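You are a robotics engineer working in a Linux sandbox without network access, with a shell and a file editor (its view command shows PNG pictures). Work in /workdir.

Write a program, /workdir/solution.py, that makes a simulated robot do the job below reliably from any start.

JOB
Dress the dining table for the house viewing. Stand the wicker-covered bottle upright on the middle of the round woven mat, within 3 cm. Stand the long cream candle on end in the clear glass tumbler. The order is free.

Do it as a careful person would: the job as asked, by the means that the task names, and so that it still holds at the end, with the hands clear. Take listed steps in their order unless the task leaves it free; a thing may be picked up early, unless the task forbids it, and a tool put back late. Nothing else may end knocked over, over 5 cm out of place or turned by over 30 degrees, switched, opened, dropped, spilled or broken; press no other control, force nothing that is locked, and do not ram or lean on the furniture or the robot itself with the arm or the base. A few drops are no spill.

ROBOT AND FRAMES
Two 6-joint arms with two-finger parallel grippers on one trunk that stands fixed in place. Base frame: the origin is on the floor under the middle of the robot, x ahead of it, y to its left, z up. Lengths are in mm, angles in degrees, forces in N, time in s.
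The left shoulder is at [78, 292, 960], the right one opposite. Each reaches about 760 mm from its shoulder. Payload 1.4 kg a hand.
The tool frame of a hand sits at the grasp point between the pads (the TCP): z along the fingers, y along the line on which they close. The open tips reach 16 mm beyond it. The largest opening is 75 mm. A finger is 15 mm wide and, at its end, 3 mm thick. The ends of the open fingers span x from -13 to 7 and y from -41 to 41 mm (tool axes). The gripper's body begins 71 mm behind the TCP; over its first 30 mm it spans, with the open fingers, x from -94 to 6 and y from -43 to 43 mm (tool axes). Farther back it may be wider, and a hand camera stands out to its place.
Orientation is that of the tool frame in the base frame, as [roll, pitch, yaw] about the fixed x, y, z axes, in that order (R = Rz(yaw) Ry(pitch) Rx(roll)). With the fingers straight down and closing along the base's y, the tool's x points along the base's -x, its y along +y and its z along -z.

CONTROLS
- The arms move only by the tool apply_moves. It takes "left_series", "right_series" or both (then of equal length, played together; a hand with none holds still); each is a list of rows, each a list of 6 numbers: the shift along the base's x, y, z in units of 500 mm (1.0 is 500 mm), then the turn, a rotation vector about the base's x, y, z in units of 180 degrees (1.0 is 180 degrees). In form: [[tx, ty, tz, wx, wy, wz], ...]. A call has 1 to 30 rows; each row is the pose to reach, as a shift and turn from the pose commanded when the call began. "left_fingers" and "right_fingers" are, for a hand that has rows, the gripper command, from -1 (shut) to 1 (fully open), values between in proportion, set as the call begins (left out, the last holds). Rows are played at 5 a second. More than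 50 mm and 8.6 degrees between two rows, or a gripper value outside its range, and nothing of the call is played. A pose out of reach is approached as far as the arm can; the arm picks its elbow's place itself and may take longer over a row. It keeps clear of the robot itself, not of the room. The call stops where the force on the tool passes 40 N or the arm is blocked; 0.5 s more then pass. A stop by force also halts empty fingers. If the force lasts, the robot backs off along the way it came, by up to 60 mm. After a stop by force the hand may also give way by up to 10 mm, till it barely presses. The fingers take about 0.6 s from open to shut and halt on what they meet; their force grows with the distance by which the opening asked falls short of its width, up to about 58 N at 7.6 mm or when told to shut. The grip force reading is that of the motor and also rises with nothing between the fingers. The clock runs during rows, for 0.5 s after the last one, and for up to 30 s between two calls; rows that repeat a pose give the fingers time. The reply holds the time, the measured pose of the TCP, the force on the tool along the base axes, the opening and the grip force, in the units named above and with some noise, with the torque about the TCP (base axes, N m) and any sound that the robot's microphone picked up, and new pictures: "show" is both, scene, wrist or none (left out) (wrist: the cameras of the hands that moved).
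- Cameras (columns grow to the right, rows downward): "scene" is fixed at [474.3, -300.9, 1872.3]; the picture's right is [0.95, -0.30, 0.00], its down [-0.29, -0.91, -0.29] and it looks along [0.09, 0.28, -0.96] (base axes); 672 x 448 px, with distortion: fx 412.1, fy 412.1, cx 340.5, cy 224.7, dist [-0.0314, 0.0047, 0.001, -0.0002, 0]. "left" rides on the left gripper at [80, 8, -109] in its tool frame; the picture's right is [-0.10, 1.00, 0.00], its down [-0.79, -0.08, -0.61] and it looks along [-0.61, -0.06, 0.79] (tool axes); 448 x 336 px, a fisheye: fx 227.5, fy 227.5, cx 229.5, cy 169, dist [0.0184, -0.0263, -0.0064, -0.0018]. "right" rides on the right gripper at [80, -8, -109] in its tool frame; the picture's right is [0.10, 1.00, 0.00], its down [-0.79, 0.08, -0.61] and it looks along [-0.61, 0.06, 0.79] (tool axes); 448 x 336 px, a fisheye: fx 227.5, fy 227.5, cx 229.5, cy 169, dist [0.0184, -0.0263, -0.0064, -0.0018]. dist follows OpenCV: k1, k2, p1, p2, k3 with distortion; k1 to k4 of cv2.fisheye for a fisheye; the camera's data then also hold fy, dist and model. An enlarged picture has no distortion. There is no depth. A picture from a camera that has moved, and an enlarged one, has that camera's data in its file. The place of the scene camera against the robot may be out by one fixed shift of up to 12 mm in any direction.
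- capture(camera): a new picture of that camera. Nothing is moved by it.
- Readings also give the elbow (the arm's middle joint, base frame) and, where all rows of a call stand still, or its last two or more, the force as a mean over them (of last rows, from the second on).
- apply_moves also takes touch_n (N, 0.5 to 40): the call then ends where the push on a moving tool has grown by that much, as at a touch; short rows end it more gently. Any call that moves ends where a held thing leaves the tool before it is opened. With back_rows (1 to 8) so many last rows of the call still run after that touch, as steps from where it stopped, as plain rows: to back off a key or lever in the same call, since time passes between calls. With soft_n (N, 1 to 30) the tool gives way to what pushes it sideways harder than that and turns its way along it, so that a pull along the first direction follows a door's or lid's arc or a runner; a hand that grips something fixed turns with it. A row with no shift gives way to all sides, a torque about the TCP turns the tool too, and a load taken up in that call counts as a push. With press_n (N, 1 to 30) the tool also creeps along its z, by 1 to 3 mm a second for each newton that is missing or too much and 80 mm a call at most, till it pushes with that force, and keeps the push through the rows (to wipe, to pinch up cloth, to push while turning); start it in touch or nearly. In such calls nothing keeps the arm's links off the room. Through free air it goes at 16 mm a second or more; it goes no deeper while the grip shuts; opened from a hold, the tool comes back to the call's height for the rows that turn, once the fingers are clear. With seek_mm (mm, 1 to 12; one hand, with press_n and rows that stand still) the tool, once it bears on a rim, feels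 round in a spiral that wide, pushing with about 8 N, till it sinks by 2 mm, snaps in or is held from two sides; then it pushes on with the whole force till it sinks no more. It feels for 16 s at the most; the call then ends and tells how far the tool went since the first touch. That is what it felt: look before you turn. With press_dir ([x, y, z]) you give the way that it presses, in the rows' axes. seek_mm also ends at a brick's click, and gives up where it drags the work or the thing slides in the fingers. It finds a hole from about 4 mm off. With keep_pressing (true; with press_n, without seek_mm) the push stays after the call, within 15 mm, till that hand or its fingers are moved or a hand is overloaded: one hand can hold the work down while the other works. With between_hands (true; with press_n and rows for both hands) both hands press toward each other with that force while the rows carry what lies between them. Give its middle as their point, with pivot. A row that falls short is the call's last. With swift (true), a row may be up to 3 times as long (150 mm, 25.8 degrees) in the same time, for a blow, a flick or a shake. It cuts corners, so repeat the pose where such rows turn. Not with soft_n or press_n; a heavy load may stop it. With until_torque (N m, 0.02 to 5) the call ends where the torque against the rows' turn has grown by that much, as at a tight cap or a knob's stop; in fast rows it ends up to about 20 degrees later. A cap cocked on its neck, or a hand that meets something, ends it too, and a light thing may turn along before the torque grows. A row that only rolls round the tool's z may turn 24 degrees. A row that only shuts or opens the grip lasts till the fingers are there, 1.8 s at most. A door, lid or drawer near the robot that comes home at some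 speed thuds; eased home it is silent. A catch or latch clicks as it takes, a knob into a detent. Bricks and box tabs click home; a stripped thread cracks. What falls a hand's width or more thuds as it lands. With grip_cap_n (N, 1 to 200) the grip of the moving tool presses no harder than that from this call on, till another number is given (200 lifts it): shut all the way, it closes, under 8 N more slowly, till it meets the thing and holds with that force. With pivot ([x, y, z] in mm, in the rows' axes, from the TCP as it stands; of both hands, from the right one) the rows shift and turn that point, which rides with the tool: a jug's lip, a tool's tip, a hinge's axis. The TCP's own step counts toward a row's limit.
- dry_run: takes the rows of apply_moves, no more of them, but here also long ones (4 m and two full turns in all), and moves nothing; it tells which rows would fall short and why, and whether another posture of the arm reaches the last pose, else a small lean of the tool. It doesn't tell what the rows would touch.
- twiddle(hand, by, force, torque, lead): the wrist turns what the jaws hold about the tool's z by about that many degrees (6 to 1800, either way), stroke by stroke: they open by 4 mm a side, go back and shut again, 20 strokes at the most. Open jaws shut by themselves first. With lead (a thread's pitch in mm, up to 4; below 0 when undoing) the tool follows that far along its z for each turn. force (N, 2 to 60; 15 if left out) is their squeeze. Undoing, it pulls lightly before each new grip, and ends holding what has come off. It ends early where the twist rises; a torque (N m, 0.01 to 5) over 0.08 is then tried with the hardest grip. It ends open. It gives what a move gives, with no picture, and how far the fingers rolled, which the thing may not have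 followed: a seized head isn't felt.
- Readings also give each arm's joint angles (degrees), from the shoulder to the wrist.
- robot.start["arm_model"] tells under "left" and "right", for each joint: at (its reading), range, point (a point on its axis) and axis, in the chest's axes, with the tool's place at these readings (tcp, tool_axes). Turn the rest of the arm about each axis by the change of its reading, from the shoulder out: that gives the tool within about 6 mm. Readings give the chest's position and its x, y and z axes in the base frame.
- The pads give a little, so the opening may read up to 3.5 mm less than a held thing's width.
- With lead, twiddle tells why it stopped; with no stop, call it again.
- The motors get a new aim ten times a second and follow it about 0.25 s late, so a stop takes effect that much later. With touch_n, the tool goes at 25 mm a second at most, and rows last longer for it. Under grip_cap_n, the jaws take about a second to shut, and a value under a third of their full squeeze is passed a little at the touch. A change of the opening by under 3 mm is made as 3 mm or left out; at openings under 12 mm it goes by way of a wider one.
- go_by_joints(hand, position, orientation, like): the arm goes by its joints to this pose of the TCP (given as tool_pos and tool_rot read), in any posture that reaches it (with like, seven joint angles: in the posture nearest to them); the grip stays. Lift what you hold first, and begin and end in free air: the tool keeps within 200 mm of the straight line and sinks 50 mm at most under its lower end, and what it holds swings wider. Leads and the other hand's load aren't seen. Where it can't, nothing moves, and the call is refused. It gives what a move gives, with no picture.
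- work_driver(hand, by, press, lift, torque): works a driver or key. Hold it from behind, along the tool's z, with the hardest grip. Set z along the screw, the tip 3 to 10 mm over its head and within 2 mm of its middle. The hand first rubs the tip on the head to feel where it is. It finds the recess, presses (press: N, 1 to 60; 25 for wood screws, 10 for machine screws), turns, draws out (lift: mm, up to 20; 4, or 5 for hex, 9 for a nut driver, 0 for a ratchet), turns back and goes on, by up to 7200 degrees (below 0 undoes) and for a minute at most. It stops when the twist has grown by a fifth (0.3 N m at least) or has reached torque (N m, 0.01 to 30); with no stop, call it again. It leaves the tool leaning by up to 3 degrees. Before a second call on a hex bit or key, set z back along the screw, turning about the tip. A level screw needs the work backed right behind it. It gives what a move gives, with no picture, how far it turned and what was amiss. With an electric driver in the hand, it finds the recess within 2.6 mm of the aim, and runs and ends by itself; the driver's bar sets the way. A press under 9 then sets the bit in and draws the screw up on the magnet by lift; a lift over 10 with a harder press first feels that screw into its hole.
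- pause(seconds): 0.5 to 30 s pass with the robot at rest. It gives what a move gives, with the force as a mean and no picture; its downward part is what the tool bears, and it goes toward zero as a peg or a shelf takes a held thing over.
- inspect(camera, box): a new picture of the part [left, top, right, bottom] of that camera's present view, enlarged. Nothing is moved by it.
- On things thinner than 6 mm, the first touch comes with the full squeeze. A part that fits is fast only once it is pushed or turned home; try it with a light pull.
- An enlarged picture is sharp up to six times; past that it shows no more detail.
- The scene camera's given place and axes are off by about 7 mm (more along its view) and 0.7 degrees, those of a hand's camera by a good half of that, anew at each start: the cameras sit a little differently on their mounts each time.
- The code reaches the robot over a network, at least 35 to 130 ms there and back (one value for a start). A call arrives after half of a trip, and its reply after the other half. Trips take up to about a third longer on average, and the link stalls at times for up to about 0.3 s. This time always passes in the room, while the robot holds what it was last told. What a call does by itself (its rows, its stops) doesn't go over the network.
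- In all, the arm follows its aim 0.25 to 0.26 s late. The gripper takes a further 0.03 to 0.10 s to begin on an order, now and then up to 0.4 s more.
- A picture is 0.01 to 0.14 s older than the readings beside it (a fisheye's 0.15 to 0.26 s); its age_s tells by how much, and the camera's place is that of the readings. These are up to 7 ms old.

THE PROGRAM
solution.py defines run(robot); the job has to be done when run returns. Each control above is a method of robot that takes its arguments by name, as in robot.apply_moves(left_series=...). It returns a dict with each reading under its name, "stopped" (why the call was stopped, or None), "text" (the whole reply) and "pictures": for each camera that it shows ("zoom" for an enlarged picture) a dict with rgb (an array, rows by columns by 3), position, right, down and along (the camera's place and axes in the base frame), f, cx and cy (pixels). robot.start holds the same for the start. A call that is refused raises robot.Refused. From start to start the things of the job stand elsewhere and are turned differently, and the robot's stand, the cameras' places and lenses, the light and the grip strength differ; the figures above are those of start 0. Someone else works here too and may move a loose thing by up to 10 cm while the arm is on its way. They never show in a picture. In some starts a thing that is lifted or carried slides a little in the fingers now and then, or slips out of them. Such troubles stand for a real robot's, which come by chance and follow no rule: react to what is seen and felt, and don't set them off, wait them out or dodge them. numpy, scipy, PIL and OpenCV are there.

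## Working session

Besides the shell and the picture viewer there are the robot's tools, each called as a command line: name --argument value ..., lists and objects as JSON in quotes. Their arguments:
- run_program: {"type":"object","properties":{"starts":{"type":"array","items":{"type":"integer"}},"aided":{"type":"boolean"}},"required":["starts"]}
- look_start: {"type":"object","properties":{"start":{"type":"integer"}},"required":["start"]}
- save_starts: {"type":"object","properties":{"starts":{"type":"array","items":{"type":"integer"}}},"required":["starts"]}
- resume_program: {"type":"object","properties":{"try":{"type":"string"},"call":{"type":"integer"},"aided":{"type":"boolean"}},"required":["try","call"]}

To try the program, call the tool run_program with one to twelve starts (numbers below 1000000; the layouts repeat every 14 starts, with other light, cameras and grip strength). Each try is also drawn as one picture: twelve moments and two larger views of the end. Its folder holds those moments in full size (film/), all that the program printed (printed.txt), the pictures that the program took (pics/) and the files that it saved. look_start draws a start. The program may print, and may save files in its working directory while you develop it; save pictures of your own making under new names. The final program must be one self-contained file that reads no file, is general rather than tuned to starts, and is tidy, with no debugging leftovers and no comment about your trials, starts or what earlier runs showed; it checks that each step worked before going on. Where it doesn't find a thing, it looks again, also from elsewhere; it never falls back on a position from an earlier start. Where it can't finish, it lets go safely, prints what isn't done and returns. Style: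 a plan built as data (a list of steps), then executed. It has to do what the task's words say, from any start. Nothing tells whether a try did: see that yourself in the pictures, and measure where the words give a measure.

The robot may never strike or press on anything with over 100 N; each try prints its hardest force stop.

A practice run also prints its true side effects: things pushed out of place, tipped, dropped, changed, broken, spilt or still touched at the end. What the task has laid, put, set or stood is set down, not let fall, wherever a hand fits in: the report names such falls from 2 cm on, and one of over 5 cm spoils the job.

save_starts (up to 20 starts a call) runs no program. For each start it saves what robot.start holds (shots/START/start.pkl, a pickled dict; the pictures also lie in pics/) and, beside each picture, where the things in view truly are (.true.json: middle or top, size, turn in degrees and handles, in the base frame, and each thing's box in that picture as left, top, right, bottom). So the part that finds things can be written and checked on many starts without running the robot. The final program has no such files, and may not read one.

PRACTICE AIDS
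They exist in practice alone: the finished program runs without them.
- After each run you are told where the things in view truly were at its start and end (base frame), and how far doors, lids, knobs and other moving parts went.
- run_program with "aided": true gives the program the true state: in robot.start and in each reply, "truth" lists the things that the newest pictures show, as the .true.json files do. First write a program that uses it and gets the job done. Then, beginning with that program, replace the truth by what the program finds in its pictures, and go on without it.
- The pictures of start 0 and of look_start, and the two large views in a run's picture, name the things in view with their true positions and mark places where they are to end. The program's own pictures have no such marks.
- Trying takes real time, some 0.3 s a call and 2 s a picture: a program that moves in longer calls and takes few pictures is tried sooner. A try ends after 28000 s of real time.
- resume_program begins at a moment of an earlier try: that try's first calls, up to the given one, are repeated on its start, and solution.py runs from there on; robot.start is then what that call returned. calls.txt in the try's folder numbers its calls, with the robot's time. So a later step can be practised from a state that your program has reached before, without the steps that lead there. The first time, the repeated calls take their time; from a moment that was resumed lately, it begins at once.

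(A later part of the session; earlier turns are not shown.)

```bash
cd /workdir && ls && ls dev dev/src runs && wc -l dev/src/*.py && cat dev/build.sh && cat dev/wrap.py
```

```text
__pycache__
dev
pics
runs
shots
solution.py
start0
dev:
_x.py
b1.py
b2.py
build.sh
e1.py
e10.py
e2.py
e3.py
e4.py
e5.py
e6.py
e7.py
e8.py
e9.py
lg.py
lib0.py
m1.png
m2.png
m3.png
masks.pkl
model.py
montage.py
n1.py
old_outline.py
src
t.py
t2.py
tf.py
tf2.py
tf3.py
tf4.py
tf5.py
tf6.py
th.py
tn.py
tv.py
u1.py
u2.py
u3.py
u4.py
v.py
wrap.py

dev/src:
00_head.py
10_kin.py
20_vision.py
30_arm.py
40_plan.py
50_job.py

runs:
002_start4
003_start4
004_start5
005_start5
006_start5
007_start5
008_start11
008_start19
008_start6
009_start6
010_start6
011_start0
011_start11
011_start5
012_start11
013_start11
013_start5
014_start9
019_start0
019_start1
019_start10
019_start11
019_start31
019_start62
019_start83
019_start9
020_start1
020_start9
021_start0
021_start10
021_start11
021_start12
021_start2
021_start20
021_start31
021_start43
021_start5
021_start55
021_start7
021_start93
022_start13
023_start2
024_start1
025_start55
026_start31
  112 dev/src/00_head.py
  124 dev/src/10_kin.py
  381 dev/src/20_vision.py
  111 dev/src/30_arm.py
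  153 dev/src/40_plan.py
  479 dev/src/50_job.py
 1360 total
#!/bin/bash
# usage: build.sh final | dev [CHEAT]
cd /workdir
if [ "$1" = final ]; then cat dev/src/*.py | grep -v '#dev$' > solution.py
else (cat dev/src/*.py; echo "CHEAT = ${2:-0}"; cat dev/wrap.py $3) > solution.py; fi
python -m py_compile solution.py && wc -l solution.py

# ================= development wrapper
import pickle, time
np.set_printoptions(suppress=True, linewidth=200, precision=1)
DEV = {"truth": {}, "n": 0, "log": [], "t": 0}
def fmt(x):
    if isinstance(x, tuple): return "(" + " ".join(fmt(y) for y in x) + ")"
    if isinstance(x, (float, np.floating)): return "%.2f" % x
    return str(x)
import builtins
NOTES = []
def note(*a): NOTES.append("   #%d t%.0f " % (DEV["n"], DEV["t"]) + " ".join(fmt(x) for x in a))
def print(*a):
    line = " ".join(map(str, a)); NOTES.append(line)
    if not line.startswith(("reach", "pick", "lay the candle where", "hold", "lower", "set", "let go", "grip", "The table")): builtins.print(line[:110])
def T(name):
    return next((t for k, t in DEV["truth"].items() if name in k), None)
class Spy:
    def __init__(s, robot):
        s.robot, s.Refused, s.start = robot, robot.Refused, robot.start; s.see(robot.start); s.shown = {}
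    def see(s, r):
        DEV["t"] = r.get("time", DEV["t"])
        for t in r.get("truth") or []: DEV["truth"][t["name"]] = t
    def __getattr__(s, name):
        def call(**k):
            r = getattr(s.robot, name)(**k); DEV["n"] += 1; s.see(r)
            if r.get("stopped"): note("STOPPED", r["stopped"][:150])
            if name == "capture" and k["camera"] == "scene":
                for key in ("candle", "demi", "tumbler", "seagrass", "stopper"):
                    t = T(key)
                    if t:
                        now = (*t["centre"], t["yaw"] * (abs(t["tilt"]) < 80), t["tilt"])
                        if key not in s.shown or np.abs(np.subtract(now, s.shown[key])).max() > 1.5:
                            s.shown[key] = now; note("      TRUE", key, t["centre"], t["yaw"], t["tilt"], t["foot_top_z"])
            DEV["last"] = {k: v for k, v in r.items() if k not in ("pictures", "truth", "text")}
            return r
        return call
def logged(name):
    inner = globals()[name]
    def outer(view, *a):
        out = inner(view, *a)
        DEV["fits"].append((name, DEV["n"], view.picture, plain(a), plain(out), dict(DEV["truth"]), DEV["last"]))
        return out
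    globals()[name] = outer
def plain(x): return tuple(plain(y) for y in x) if isinstance(x, tuple) else x
_View = View
class View(_View):
    def __init__(s, picture): super().__init__(picture); s.picture = dict(picture)
DEV["fits"] = []
for _name in ("fit_upright_candle", "fit_near_candle", "fit_neck"): logged(_name)
_Job = Job
class Job(_Job):
    def __init__(s, robot): DEV["job"] = s; super().__init__(robot)
_run = run
def run(robot):
    try: _run(Spy(robot))
    finally: 
        for f in DEV["fits"]:
            if isinstance(f[2]["rgb"], np.ndarray) and f[2]["rgb"].ndim == 3: f[2]["rgb"] = cv2.imencode(".png", f[2]["rgb"])[1].tobytes()
        open("notes.txt", "w").write("\n".join(NOTES) + "\n")
        pickle.dump(DEV["fits"], open("log.pkl", "wb"))
```

```bash
cd /workdir && cat dev/src/00_head.py dev/src/10_kin.py dev/src/20_vision.py
```

```text
"""Stand the candle in the tumbler and the wicker bottle on the middle of the round mat.

Lengths are in mm and angles in degrees, in the robot's base frame.
"""
from collections import namedtuple
from itertools import product

import cv2
import numpy as np
from scipy.interpolate import RegularGridInterpolator
from scipy.spatial.transform import Rotation

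# The things of the job.
TABLE_Z = 750.0
MAT_RADIUS, MAT_Z = 190.0, 762.0
TUMBLER_RADIUS, TUMBLER_RIM_Z, TUMBLER_FLOOR_Z = 38.5, 842.0, 762.0
CANDLE_LENGTH, CANDLE_RADIUS = 234.0, 10.0
CANDLE_PROFILE = ((0, 8.0), (4, 9.6), (15, 10.3), (120, 9.0), (215, 6.9), (228, 6.0), (234, 3.5))  # along, radius
BASKET_RADIUS, BASKET_HEIGHT = 85.0, 165.0
BOTTLE_POSTS = ((90.0, 195.0), (72.0, 240.0), (30.0, 285.0))  # radius, height
BOTTLE_WEIGHT = 13.0  # N
STOPPER_RADIUS, BOTTLE_HEIGHT, NECK_HEIGHT = 20.0, 278.0, 232.0
NECK_PROFILE = ((-45, 60.0), (-34, 43.0), (-23.5, 26.5), (-9.5, 18.0), (7, 16.8), (22, 18.5), (34, 18.7), (38, 19.2),
                (43.5, 17.5))  # above the grip, radius
HANDLE_PATH = ((31, 248), (44, 242), (56, 236), (66, 225), (76, 206), (81, 194))  # from the axis, height
LABEL_PLACE, LABEL_RADIUS = (53.7, 189.3), 18.0  # as above
LABEL_TURN, LABEL_SLOPE = -38.0, 47.5  # from the handle, from level
COLLAR_RADIUS, COLLAR_CANE, COLLAR_RISE = 21.7, 3.6, 14.7

UP = np.array([0.0, 0.0, 1.0])


# ---------------------------------------------------------------- geometry

def vec(x, y, z):
    return np.stack(np.broadcast_arrays(x, y, z), -1).astype(float)


def norm(v):
    return np.linalg.norm(v, axis=-1)


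def unit(v):
    return v / (norm(v)[..., None] + 1e-12)


def dot(a, b):
    return np.sum(a * b, -1)


def flat(v):
    return v * [1.0, 1.0, 0.0]


def sin(angle):
    return np.sin(np.radians(angle))


def cos(angle):
    return np.cos(np.radians(angle))


def atan(y, x):
    return np.degrees(np.arctan2(y, x))


def wrap(angle):
    return (angle + 180.0) % 360.0 - 180.0


def heading(azimuth):
    return vec(cos(azimuth), sin(azimuth), 0.0)


def azimuth_of(v):
    return atan(v[..., 1], v[..., 0])


def mix(a, b, angle):
    """The direction that lies `angle` from a toward b, which is square to a."""
    return a * cos(angle)[..., None] + b * sin(angle)[..., None]


def turn(axis, angle):
    return Rotation.from_rotvec(unit(axis) * np.radians(angle)).as_matrix()


def frame(x, z):
    x, z = np.broadcast_arrays(x, z)
    return np.stack([x, np.cross(z, x), z], -1)


def aim(azimuth, dip):
    """Tool axes that point along `azimuth`, `dip` below level, with the hand camera underneath."""
    return frame(mix(heading(azimuth), -UP, dip + 90.0), mix(heading(azimuth), -UP, dip))


def maximise(score, start, spread, rounds=14, tries=240):
    """Cross-entropy search; `score` rates a batch of parameter rows."""
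    rng = np.random.default_rng(0)
    mean, cov = np.array(start, float), np.diag(np.square(spread)).astype(float)
    best, best_score = mean, -np.inf
    for _ in range(rounds):
        rows = rng.multivariate_normal(mean, cov, tries)
        rows[0], rows[1] = mean, best
        scores = score(rows)
        elite = rows[np.argsort(-scores)[:tries // 8]]
        best, best_score = elite[0], scores.max()
        cov = 0.3 * cov + 0.7 * (elite - mean).T @ (elite - mean) / len(elite)
        mean = elite.mean(0)
    return best, float(best_score)


# ---------------------------------------------------------------- the arm's shape

JOINTS = [0, 1, 3, 4, 5, 6]
WRIST_BALL, CAMERA_BALL = 8, 9
STIFFNESS = np.array([80.0, 80.0, 80.0, 18.0, 10.0, 10.0])  # N m per radian


class Chain:
    """An arm's kinematics; all methods take batches."""

    def __init__(self, model, chest):
        points, axes, at = np.array(model["point"]) + chest, np.array(model["axis"]), model["at"]
        self.base = vec(points[0, 0], points[0, 1], points[1, 2])
        self.offset = norm(flat(points[1] - points[0]))
        self.upper, self.fore = norm(points[3] - points[1]), norm(points[4] - points[3])
        self.neck = abs(dot(points[5] - points[4], np.cross(axes[4], axes[5])))
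        wrist = points[5] + axes[5] * dot(points[6] - points[5], axes[5])
        self.tool = np.array(model["tool_axes"]) @ (np.array(model["tcp"]) + chest - wrist)
        fore = points[4] - points[3]
        self.bend = at[1] + at[3] - atan(dot(fore, np.cross(axes[1], UP)), fore[2])
        self.sign = axes[0, 2]
        self.low, self.high = np.array(model["range"], float)[JOINTS].T
        self.low[2] = self.bend + 11.0  # short of the stretched elbow

    def joints(self, position, axes):
        """Joint angles for a tool pose; NaN out of reach."""
        wrist = position - axes @ self.tool - self.base
        azimuth = azimuth_of(wrist)
        out, x, z = heading(azimuth), axes[..., 0], axes[..., 2]
        pitch = atan(dot(z, out), z[..., 2]) % 360.0
        swing = np.degrees(np.arcsin(np.clip(dot(z, heading(azimuth + 90.0)), -1, 1)))
        r = norm(flat(wrist)) - self.offset - self.neck * sin(pitch)
        h = wrist[..., 2] - self.neck * cos(pitch)
        c = (r * r + h * h - self.upper ** 2 - self.fore ** 2) / (2 * self.upper * self.fore)
        elbow = np.degrees(np.arccos(np.where(np.abs(c) < 0.98, c, np.nan)))
        shoulder = atan(r, h) - atan(self.fore * sin(elbow), self.upper + self.fore * cos(elbow))
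        unrolled = mix(UP, out, pitch + 90.0)
        roll = atan(dot(np.cross(unrolled, x), z), dot(unrolled, x))
        return np.stack([self.sign * azimuth, shoulder, elbow + self.bend, pitch - shoulder - elbow - self.bend,
                         90.0 - self.sign * swing, self.sign * roll], -1)

    def links(self, q):
        """Shoulder, elbow, the two wrist joints and the TCP, with the tool's axes."""
        q1, q2, q3, q4, q5, q6 = np.moveaxis(q, -1, 0)
        out, left = heading(self.sign * q1), heading(self.sign * q1 + 90.0)
        shoulder = self.base + self.offset * out
        elbow = shoulder + self.upper * mix(UP, out, q2)
        knuckle = elbow + self.fore * mix(UP, out, q2 + q3 - self.bend)
        along = mix(UP, out, q2 + q3 + q4)
        wrist = knuckle + self.neck * along
        z = mix(along, left, self.sign * (90.0 - q5))
        unrolled = mix(UP, out, q2 + q3 + q4 + 90.0)
        axes = frame(mix(unrolled, np.cross(z, unrolled), self.sign * q6), z)
        return shoulder, elbow, knuckle, wrist, wrist + axes @ self.tool, axes

    def pose(self, q):
        return self.links(q)[-2:]

    def margin(self, q):
        """Degrees left to the nearest joint limit."""
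        return np.nan_to_num(np.minimum(q - self.low, self.high - q).min(-1), nan=-180.0)

    def slack(self, q):
        """By how much the arm can still stretch."""
        span = [np.sqrt(self.upper ** 2 + self.fore ** 2 + 2 * self.upper * self.fore * cos(elbow - self.bend))
                for elbow in (self.low[2], q[..., 2])]
        return np.nan_to_num(span[0] - span[1])

    def sag(self, q, weight):
        """By how much the soft joints must be led to bear a weight at the TCP."""
        rise = self.pose(q[..., None, :] + 0.1 * np.eye(6))[0][..., 2] - self.pose(q)[0][..., None, 2]
        return np.degrees(weight * rise / np.radians(0.1) / 1000.0 / STIFFNESS)

    def balls(self, q, hand):
        """Centres and radii of balls that cover the arm; `hand` has rows x, y, z, radius in the tool frame."""
        shoulder, elbow, knuckle, wrist, tcp, axes = self.links(q)
        arm = [a + (b - a) * t for a, b in ((shoulder, elbow), (elbow, knuckle)) for t in (0.25, 0.5, 0.75, 1.0)]
        centres = np.concatenate([np.stack(arm + [wrist], -2),
                                  tcp[..., None, :] + hand[:, :3] @ np.swapaxes(axes, -1, -2)], -2)
        return centres, np.concatenate([np.full(len(arm) + 1, 42.0), hand[:, 3]])


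def hand_balls(opening, fingertips=True):
    """Balls that cover the gripper and its camera, in the tool frame."""
    balls = [(92, 0, -120, 24), (50, 0, -130, 14), (-44, 0, -125, 36)]
    balls += [(x, y, -84, 15) for x, y in product((-80, -44, -8), (-32, 0, 32))]
    fingers = [(-4, 6, -26, 11), (-29, 6, -26, 11), (-6, 18, -54, 14), (-30, 18, -54, 14), (-54, 16, -56, 14)]
    fingers += [(0, 2, 10, 7), (-8, 3, -4, 12)] * fingertips
    balls += [(x, side * (opening / 2 + y), z, r) for (x, y, z, r), side in product(fingers, (1, -1))]
    return np.array(balls, float)


def clearance(centres, radii, posts):
    """The least gap between the balls and the table top or upright posts (x, y, radius, top)."""
    gap = centres[..., 2] - TABLE_Z
    for x, y, radius, top in posts:
        aside, above = np.hypot(centres[..., 0] - x, centres[..., 1] - y) - radius, centres[..., 2] - top
        gap = np.minimum(gap, np.hypot(np.maximum(aside, 0), np.maximum(above, 0))
                         + np.minimum(np.maximum(aside, above), 0))
    return np.nan_to_num((gap - radii).min(-1), nan=-999.0)


def route(chain, start, goal, hand, posts):
    """Joint angles from start to goal by way of two stations that keep the arm clear of the posts."""
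    t = np.linspace(0.0, 1.0, 9)[1:, None]

    def stations(rows):
        vias = start + (goal - start) * [[1 / 3], [2 / 3]] + rows.reshape(-1, 2, 6)
        return np.concatenate([np.tile(start, (len(rows), 1, 1)), vias, np.tile(goal, (len(rows), 1, 1))], 1)

    def score(rows):
        stops = stations(rows)
        q = (stops[:, :-1, None] + np.diff(stops, axis=1)[:, :, None] * t).reshape(len(rows), -1, 6)
        centres, radii = chain.balls(q, hand)
        moves = norm(np.diff(centres, axis=1)).mean(-1)
        crowding = np.square(np.maximum(60.0 - clearance(centres, radii, posts), 0.0) / 15.0)
        strain = np.maximum(10.0 - chain.margin(q), 0.0) + np.maximum(40.0 - q[..., 2], 0.0)
        inward = np.maximum(70.0 - dot(centres[..., WRIST_BALL, :] - chain.base, heading(chain.sign * q[..., 0])), 0.0)
        cost = (moves * (1.0 + crowding[:, 1:])).sum(-1) + 10 * (crowding + strain + inward).sum(-1)
        return -cost - norm(np.diff(stops, axis=1)).sum(-1)

    return stations(maximise(score, np.zeros(12), np.full(12, 14.0), 12, 128)[0][None])[0]


# ---------------------------------------------------------------- seeing

# Colour measures: weights on the logarithms of red, green and blue.
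LIGHT = np.array([0.3, 0.4, 0.3])
YELLOW = np.array([-0.5, 1.0, -0.5])
GREEN = np.array([-1.0, 1.0, 0.0])
PALE = np.array([-1.0, 0.0, 1.0])
WAX = np.array([-0.5, 0.5, 0.75])
CREAM = np.array([0.0, 1.5, -0.7])
WICKER = np.array([1.0, 0.5, -1.0])
GLASS = GREEN - 0.7 * LIGHT

Candle = namedtuple("Candle", "foot axis")
Bottle = namedtuple("Bottle", "base handle")
Neck = namedtuple("Neck", "point up")


class View:
    """A picture with its camera."""

    def __init__(self, picture):
        self.position = np.array(picture["position"], float)
        self.axes = np.array([picture["right"], picture["down"], picture["along"]], float)
        self.focal = np.array([picture["f"], picture.get("fy", picture["f"])], float)
        self.centre = np.array([picture["cx"], picture["cy"]], float)
        self.dist, self.fisheye = picture.get("dist"), picture.get("model") == "fisheye"
        self.rgb = np.asarray(picture["rgb"])
        self.logs = np.log(cv2.GaussianBlur(self.rgb.astype(np.float32), (0, 0), 0.6) + 10.0)

    def project(self, points):
        x, y, z = np.moveaxis((points - self.position) @ self.axes.T, -1, 0)
        if self.fisheye:
            r = np.hypot(x, y) + 1e-9
            t = np.minimum(np.arctan2(r, z), 1.3)
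            gain = t * np.polyval([*self.dist[::-1], 1.0], t * t) / r
            u, v = x * gain, y * gain
        else:
            u, v = x / np.maximum(z, 1.0), y / np.maximum(z, 1.0)
            if self.dist is not None:
                k1, k2, p1, p2, k3 = self.dist
                r2 = np.minimum(u * u + v * v, 3.0)
                gain = np.polyval([k3, k2, k1, 1.0], r2)
                u, v = (u * gain + 2 * p1 * u * v + p2 * (r2 + 2 * u * u),
                        v * gain + 2 * p2 * u * v + p1 * (r2 + 2 * v * v))
        return self.centre + self.focal * np.stack([u, v], -1)

    def colour(self, points, image=None):
        """The log colour at which the points are seen; NaN outside the picture."""
        pixels = self.project(points).astype(np.float32)
        seen = cv2.remap(self.logs if image is None else image, pixels.reshape(-1, pixels.shape[-2], 2), None,
                         cv2.INTER_LINEAR, borderMode=cv2.BORDER_CONSTANT, borderValue=(np.nan,) * 3)
        return seen.reshape(*pixels.shape[:-1], 3)

    def step(self, points, outward, measure, widths, cap, unseen=0.0, least=-np.inf):
        """By how much a measure falls across an outline, from -1 to 1 at each of its points."""
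        inside, outside = (np.maximum([self.colour(points + sign * w * outward) @ measure for w in widths], least)
                           for sign in (-1, 1))
        return np.nan_to_num(np.tanh((inside - outside) / cap), nan=unseen).mean(0)

    def box(self, points):
        """The part of the picture that holds the points."""
        pixels = self.project(points)
        size = np.array(self.rgb.shape[1::-1], float)
        half = np.minimum(np.ptp(pixels, axis=0).max(), size) / 2
        middle = np.clip((pixels.min(0) + pixels.max(0)) / 2, half, size - half)
        return [*map(float, middle - half), *map(float, middle + half)]


class Plan:
    """A level grid over the robot's end of the table, on which pictures are searched."""

    def __init__(self, cell):
        self.cell = cell
        self.x, self.y = np.arange(160.0, 900.0, cell)[:, None], np.arange(-660.0, 720.0, cell)[None, :]

    def of(self, view, z):
        return view.colour(vec(self.x, self.y, z))

    def ring(self, layer, inner, outer):
        """The mean of a layer between two radii round every cell."""
        offsets = np.arange(-int(outer / self.cell) - 1, int(outer / self.cell) + 2) * self.cell
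        r = np.hypot(offsets[:, None], offsets[None, :])
        kernel = np.clip(np.minimum(r - inner, outer - r) / self.cell + 0.5, 0, 1)
        layer = np.nan_to_num(layer, nan=np.nanmedian(layer)).astype(np.float32)
        return cv2.filter2D(layer, -1, kernel / kernel.sum(), borderType=cv2.BORDER_REPLICATE)

    def away_from(self, point):
        return np.hypot(self.x - point[0], self.y - point[1])

    def peaks(self, score, count, z):
        score = np.nan_to_num(score, nan=-np.inf)
        for _ in range(count):
            i, j = np.unravel_index(np.argmax(score), score.shape)
            point = vec(self.x[i, 0], self.y[0, j], z)
            yield point, (i, j)
            score = np.where(self.away_from(point) < 60, -np.inf, score)


def shifted(layer, di, dj):
    return cv2.warpAffine(layer, np.array([[1, 0, -dj], [0, 1, -di]], float), layer.shape[1::-1],
                          borderMode=cv2.BORDER_REPLICATE)


def guess_mats(view):
    plan = Plan(4.0)
    yellow = plan.of(view, MAT_Z) @ YELLOW
    inside = plan.ring(yellow, MAT_RADIUS - 25, MAT_RADIUS - 5)
    return [p for p, _ in plan.peaks(inside - plan.ring(yellow, MAT_RADIUS + 5, MAT_RADIUS + 25), 2, MAT_Z)]


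def fit_mat(view, guess):
    """The mat's middle, from its yellow rim."""
    outward = heading(np.arange(0.0, 360.0, 2.5))

    def score(rows):
        rim = vec(rows[:, :1], rows[:, 1:2], MAT_Z - 2) + rows[:, 2:, None] * outward
        return view.step(rim, outward, YELLOW, (3, 8), 0.1).mean(-1)

    (x, y, radius), quality = maximise(score, [*guess[:2], MAT_RADIUS], [7, 7, 3], 10, 120)
    return vec(x, y, MAT_Z), quality * (abs(radius - MAT_RADIUS) < 12)


def table_room(view, mat):
    """A function that tells how far inside the table's edge points are; the top is nearly as red as the mat."""
    plan = Plan(4.0)
    pale = plan.of(view, TABLE_Z) @ PALE
    top = plan.ring(np.nan_to_num(pale - np.nanmedian(pale[plan.away_from(mat) < MAT_RADIUS]), nan=1.0), -9, 8) < 0.42
    top = cv2.morphologyEx(top.astype(np.uint8), cv2.MORPH_CLOSE, np.ones((11, 11), np.uint8))
    room = cv2.distanceTransform(np.pad(top, 1), cv2.DIST_L2, 5)[1:-1, 1:-1] * plan.cell
    return RegularGridInterpolator((plan.x[:, 0], plan.y[0]), room.astype(float), bounds_error=False, fill_value=0.0)


def guess_tumblers(view):
    """Places with a thin dark ring at the height of the tumbler's rim."""
    plan = Plan(2.0)
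    light = np.nan_to_num(plan.of(view, TUMBLER_RIM_Z) @ LIGHT, nan=3.0).astype(np.float32)
    arcs = []
    for angle in np.arange(0.0, 180.0, 7.5):
        di, dj = heading(angle)[:2] / plan.cell
        smooth = (light + shifted(light, -3 * dj, 3 * di) + shifted(light, 3 * dj, -3 * di)) / 3
        line = np.minimum(shifted(smooth, 6 * di, 6 * dj), shifted(smooth, -6 * di, -6 * dj)) - smooth
        line = np.clip(line, -0.08, 0.08)
        arcs += [shifted(line, r * di, r * dj) for r in (TUMBLER_RADIUS, -TUMBLER_RADIUS)]
    return [p for p, _ in plan.peaks(np.mean(arcs, 0), 4, TUMBLER_RIM_Z)]


def fit_tumbler(view, guess):
    """The middle of the tumbler's rim."""
    outward = heading(np.arange(0.0, 360.0, 5.0))

    def score(rows):
        rim = vec(rows[:, :1], rows[:, 1:2], TUMBLER_RIM_Z) + rows[:, 2:, None] * outward
        line, inside, outside = (view.colour(rim + w * outward) @ LIGHT for w in (0, -4, 4))
        return np.nan_to_num(np.tanh((np.minimum(inside, outside) - line) / 0.1)).mean(-1)

    (x, y, radius), quality = maximise(score, [*guess[:2], TUMBLER_RADIUS], [4, 4, 0.7], 10, 160)
    return vec(x, y, TUMBLER_RIM_Z), quality * (abs(radius - TUMBLER_RADIUS) < 3)


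def guess_bottles(view):
    """Places with a green stopper over dark glass in a ring of wicker."""
    plan = Plan(3.0)
    stopper = plan.of(view, TABLE_Z + BOTTLE_HEIGHT)
    shoulder, basket = plan.of(view, TABLE_Z + BASKET_HEIGHT + 25), plan.of(view, TABLE_Z + BASKET_HEIGHT)
    green = np.minimum(stopper @ GREEN, stopper @ YELLOW - 0.1)
    score = (2 * plan.ring(green, -9, 17) + plan.ring(shoulder @ GREEN, 30, 60)
             - plan.ring(basket @ GREEN, BASKET_RADIUS - 10, BASKET_RADIUS))
    return [p for p, _ in plan.peaks(score, 3, TABLE_Z)]


def fit_bottle(view, guess):
    """The upright bottle's base and the azimuth of its handle."""
    outward = heading(np.arange(0.0, 360.0, 7.5))

    def score(rows):
        base = vec(rows[:, :1], rows[:, 1:], guess[2])
        stopper = base + (BOTTLE_HEIGHT - 6) * UP + STOPPER_RADIUS * outward
        basket = base + (BASKET_HEIGHT + 5) * UP + (BASKET_RADIUS - 12) * outward
        return (0.7 * view.step(stopper, outward, GREEN, (1.5, 4), 0.15)
                + 0.3 * view.step(basket, outward, -WICKER, (7,), 0.5)).mean(-1)

    (x, y), quality = maximise(score, guess[:2], [5, 5], 8, 100)
    base = vec(x, y, guess[2])
    return Bottle(base, handle_azimuth(view, base)), quality


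def handle_azimuth(view, base):
    """Which way the handle points, told by its cane and by the round label next to it."""
    azimuths = np.arange(0.0, 360.0, 3.0)[:, None]
    reach, height = np.transpose(HANDLE_PATH)
    path = base + reach[:, None] * heading(azimuths) + height[:, None] * UP
    side = unit(np.cross(np.gradient(path, axis=1), path - view.position))
    cane = np.mean([view.colour(path + w * side) for w in (-2, 2)], 0) @ WICKER
    beside = np.maximum(*[view.colour(path + w * side) @ WICKER for w in (-11, 11)])
    out = heading(azimuths + LABEL_TURN)
    label = base + LABEL_PLACE[0] * out + LABEL_PLACE[1] * UP
    outward = mix(mix(out, -UP, LABEL_SLOPE), np.cross(UP, out), np.arange(0.0, 360.0, 22.5))
    edge = view.step(label + LABEL_RADIUS * outward, outward, WICKER, (5,), 0.6)
    facing = np.clip(dot(mix(UP, out, LABEL_SLOPE), unit(view.position - label))[:, 0] / 0.3 - 1.5, 0, 1)
    seen = np.nan_to_num(np.tanh((cane - beside) / 0.5)).mean(-1) + 2 * facing * (edge.mean(-1) - 0.4)
    return azimuths[np.argmax(seen), 0]


def candle_outline(view, foot, axis):
    """Points round the candle as the camera sees it, with the outward direction at each; the last 14 are on its ends."""
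    foot, axis = foot[:, None], axis[:, None]
    heights, radii = np.transpose(CANDLE_PROFILE)
    along = np.linspace(10.0, CANDLE_LENGTH - 10.0, 28)
    middle = foot + along[:, None] * axis
    side = unit(np.cross(axis, middle - view.position))
    radius = np.interp(along, heights, radii)[:, None]
    points, outward = [middle + radius * side, middle - radius * side], [side, -side]
    for end, sign, rings in ((0, -1, slice(0, 3)), (-1, 1, slice(-3, None))):
        across = side[:, end, None]
        normal = mix(sign * unit(np.cross(middle[:, end, None] - view.position, across)), across, np.linspace(-60.0, 60.0, 7))
        rise = dot(normal, axis)[..., None]
        radial = normal - rise * axis
        ring = np.argmax(rise * heights[rings] + norm(radial)[..., None] * radii[rings], -1)[..., None]
        points.append(foot + heights[rings][ring] * axis + radii[rings][ring] * unit(radial))
        outward.append(normal)
    return np.concatenate(points, 1), np.concatenate(outward, 1)


def guess_candles(view):
    """Long pale streaks at the height of the table top."""
    plan = Plan(3.0)
    seen = np.nan_to_num(plan.of(view, TABLE_Z + 12), nan=3.0)
    layers = [(seen @ measure).astype(np.float32) for measure in (LIGHT, PALE)]
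    angles, scores = np.arange(0.0, 180.0, 4.0), []
    for angle in angles:
        di, dj = heading(angle + 90)[:2] * 18 / plan.cell
        streak = np.minimum(*[gain * (layer - np.maximum(shifted(layer, di, dj), shifted(layer, -di, -dj)))
                              for gain, layer in zip((1, 2), layers)])
        kernel = np.zeros((81, 81), np.float32)
        ends = [np.round(40 + s * heading(angle)[1::-1] * CANDLE_LENGTH / 2 / plan.cell) for s in (1, -1)]
        cv2.line(kernel, *[tuple(map(int, end)) for end in ends], 1.0, 2)
        scores.append(cv2.filter2D(np.clip(streak, -0.1, 0.4), -1, kernel / kernel.sum()))
    guesses = []
    for middle, cell in plan.peaks(np.max(scores, 0), 2, TABLE_Z + 10):
        axis = heading(angles[np.argmax(scores, 0)[cell]])
        guesses.append(Candle(middle - axis * CANDLE_LENGTH / 2, axis))
    return guesses


def fit_lying_candle(view, guess):
    """The lying candle; its taper tells the foot from the wick."""
    middle = guess.foot + guess.axis * CANDLE_LENGTH / 2
    across = np.cross(UP, guess.axis)

    def pose(rows):
        axis = heading(rows[:, 2])
        return middle + rows[:, :1] * guess.axis + rows[:, 1:2] * across - axis * CANDLE_LENGTH / 2, axis

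    def score(rows):
        return view.step(*candle_outline(view, *pose(rows)), WAX, (1.5, 4), 0.5).mean(-1)

    fits = [maximise(score, [0, 0, azimuth_of(guess.axis) + flip], [10, 4, 2], 12, 120) for flip in (0, 180)]
    row, quality = max(fits, key=lambda fit: fit[1])
    foot, axis = pose(row[None])
    return Candle(foot[0], axis[0]), quality


def fit_near_candle(view, guess, whole):
    """The lying candle as a hand camera sees it, whose own height and lean are unsure.

    Only a view of the whole candle is searched widely, and tells where along its line it lies.
    """
    middle = guess.foot + guess.axis * CANDLE_LENGTH / 2
    axes = np.array([guess.axis, np.cross(UP, guess.axis), UP])
    doubt = np.array([0.0 if whole else 0.001, 0.0, 0.00004, 0.0, 0.0006])

    def pose(rows):
        axis = mix(mix(axes[0], axes[1], rows[:, 3]), UP, rows[:, 4])
        return middle + rows[:, :3] @ axes - axis * CANDLE_LENGTH / 2, axis

    def score(rows, widths=(1.0, 2.5)):
        edges = view.step(*candle_outline(view, *pose(rows)), WAX, widths, 0.4, unseen=0.3)
        return 0.6 * edges[:, :-14].mean(-1) + 0.4 * edges[:, -14:].mean(-1) - np.square(rows) @ doubt

    start = np.zeros(5)
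    if whole:
        grid = np.array(list(product(range(-96, 97, 8), range(-110, 111, 5), [0], range(-18, 19, 4), [0])), float)
        start = grid[np.argmax(score(grid, (6.0,)))]
    start = maximise(lambda rows: score(rows, (2.5, 5.0)), start, [8, 4, 10, 3, 2], 10)[0]
    row, quality = maximise(score, start, [4, 1.5, 6, 1, 2], 14)
    axis = mix(axes[0], axes[1], row[3])
    return Candle(middle + row[:3] @ axes - axis * CANDLE_LENGTH / 2, axis), quality


def fit_upright_candle(view, guess, lean=4.0):
    """A candle on end whose foot's height is known; its dark wick proves the fit."""
    ray, backdrop = unit(guess - view.position), np.median(view.logs @ CREAM) - 0.1
    size = int(view.focal[0] * 4.0 / norm(guess + CANDLE_LENGTH * UP - view.position)) | 1
    disc = cv2.getStructuringElement(cv2.MORPH_ELLIPSE, (size + 2, size + 2))
    specks = cv2.dilate(cv2.morphologyEx(view.logs, cv2.MORPH_BLACKHAT, disc), disc, iterations=2)

    def pose(rows):
        foot = guess + vec(rows[:, 0], rows[:, 1], 0.0)
        return foot, unit(guess + vec(rows[:, 2], rows[:, 3], CANDLE_LENGTH) - foot)

    def marks(foot, axis, widths):
        edges = view.step(*candle_outline(view, foot, axis), CREAM, widths, 0.2, least=backdrop)
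        wick = np.nan_to_num(view.colour(foot + CANDLE_LENGTH * axis, specks) @ LIGHT)
        return np.maximum(edges[:, :-14], 0.0).mean(-1), edges[:, -14:].mean(-1), np.minimum(wick / 0.45, 1.0)

    def score(rows, widths, care):
        foot, axis = pose(rows)
        sides, ends, wick = marks(foot, axis, widths)
        return ((1.0 + 5.0 * norm(np.cross(axis, ray))) * (sides - 0.3) + care * ends + 0.3 * wick
                - 0.02 * np.square(np.degrees(norm(flat(axis))) / lean))

    rows = np.random.default_rng(0).normal(size=(6000, 4)) * [18.0, 18.0, 4.0 * lean, 4.0 * lean]
    rows[:, 2:] += rows[:, :2]
    rows, fits = rows[np.argsort(-score(rows, (6.0,), 0.2))], []
    for _ in range(10):
        row = maximise(lambda rows: score(rows, (2.0, 5.0), 0.5), rows[0], [7.0] * 4, 8, 160)[0]
        row = maximise(lambda rows: score(rows, (0.8, 2.0), 1.0), row, [3.0] * 4, 8, 120)[0]
        rows = rows[np.minimum(norm(rows - rows[0]), norm(rows - row)) > 14.0]
        foot, axis = pose(row[None])
        sides, ends, wick = np.ravel(marks(foot, axis, (0.8, 2.0)))
        fits.append((Candle(foot[0], axis[0]), wick * (sides + ends) / 2))
    return max(fits, key=lambda fit: fit[1])


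def neck_outline(view, neck, up):
    """Points round the bottle's neck, shoulder and stopper as the camera sees these."""
    neck, up = neck[:, None], up[:, None]
    heights = np.concatenate([np.linspace(-36.0, 4.0, 14), np.linspace(25.0, 42.0, 8)])
    profile = np.transpose(NECK_PROFILE)
    radius = np.interp(heights, *profile)
    slope = (np.interp(heights + 2, *profile) - np.interp(heights - 2, *profile)) / 4
    middle = neck + heights[:, None] * up
    rise = dot(view.position - middle, up)
    toward = view.position - middle - rise[..., None] * up
    graze = np.degrees(np.arccos(np.clip((radius + slope * rise) / norm(toward), -1, 1)))
    toward = unit(toward)
    points, outward = [], []
    for sign in (1, -1):
        radial = mix(toward, np.cross(up, toward), sign * graze)
        points.append(middle + radius[:, None] * radial)
        outward.append(unit(radial - slope[:, None] * up))
    top_edge = toward[:, -1:] * np.where(rise[:, -1:, None] > 0, -1.0, 1.0)
    radial = mix(top_edge, np.cross(up, top_edge), np.linspace(-65.0, 65.0, 16))
    points.append(neck + NECK_PROFILE[-1][0] * up + NECK_PROFILE[-1][1] * radial)
    outward.append(unit(up + 0.5 * radial))
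    return np.concatenate(points, 1), np.concatenate(outward, 1)


def collar_outline(view, neck, up):
    """Points round the near half of the wicker ring on the bottle's neck."""
    centre, up = (neck + COLLAR_RISE * up)[:, None], up[:, None]
    across = unit(np.cross(up, view.position - centre))
    toward = np.cross(across, up)
    rounds = np.concatenate([np.linspace(-105.0, -75.0, 7), np.linspace(-65.0, 65.0, 10), np.linspace(75.0, 105.0, 7),
                             np.linspace(-45.0, 45.0, 8)])
    middle = centre + COLLAR_RADIUS * mix(toward, across, rounds)
    outward = unit(np.cross(view.position - middle, mix(toward, across, rounds + 90.0)))
    outward[:, -8:] *= -1
    return middle + COLLAR_CANE * outward, outward


def fit_neck(view, guess, widely=False):
    """The point on the bottle's axis where its neck is gripped, as a hand camera sees it."""
    ahead = unit(guess - view.position)
    across = unit(np.cross(UP, ahead))
    axes = np.array([ahead, across, np.cross(ahead, across)])

    def score(rows, widths=(0.8, 2.0)):
        pose = guess + rows[:, :3] @ axes, unit(UP + np.radians(rows[:, 3:]) @ axes[:2])
        return (0.6 * view.step(*neck_outline(view, *pose), GLASS, widths, 0.3).mean(-1)
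                + 0.4 * view.step(*collar_outline(view, *pose), -PALE, widths, 0.25).mean(-1)
                - 0.0002 * np.square(rows[:, 3:]).sum(-1))

    start = np.zeros(5)
    if widely:
        grid = np.array(list(product(range(-75, 76, 25), range(-120, 121, 6), range(-60, 61, 6), [0], [0])), float)
        start = grid[np.argmax(score(grid, (4.0,)))]
    start = maximise(lambda rows: score(rows, (2.0, 4.0)), start, [12, 3, 3, 3, 3], 8)[0]
    row, quality = maximise(score, start, [6, 1, 1, 3, 2], 14)
    return Neck(guess + row[:3] @ axes, unit(UP + np.radians(row[3:]) @ axes[:2])), quality
```

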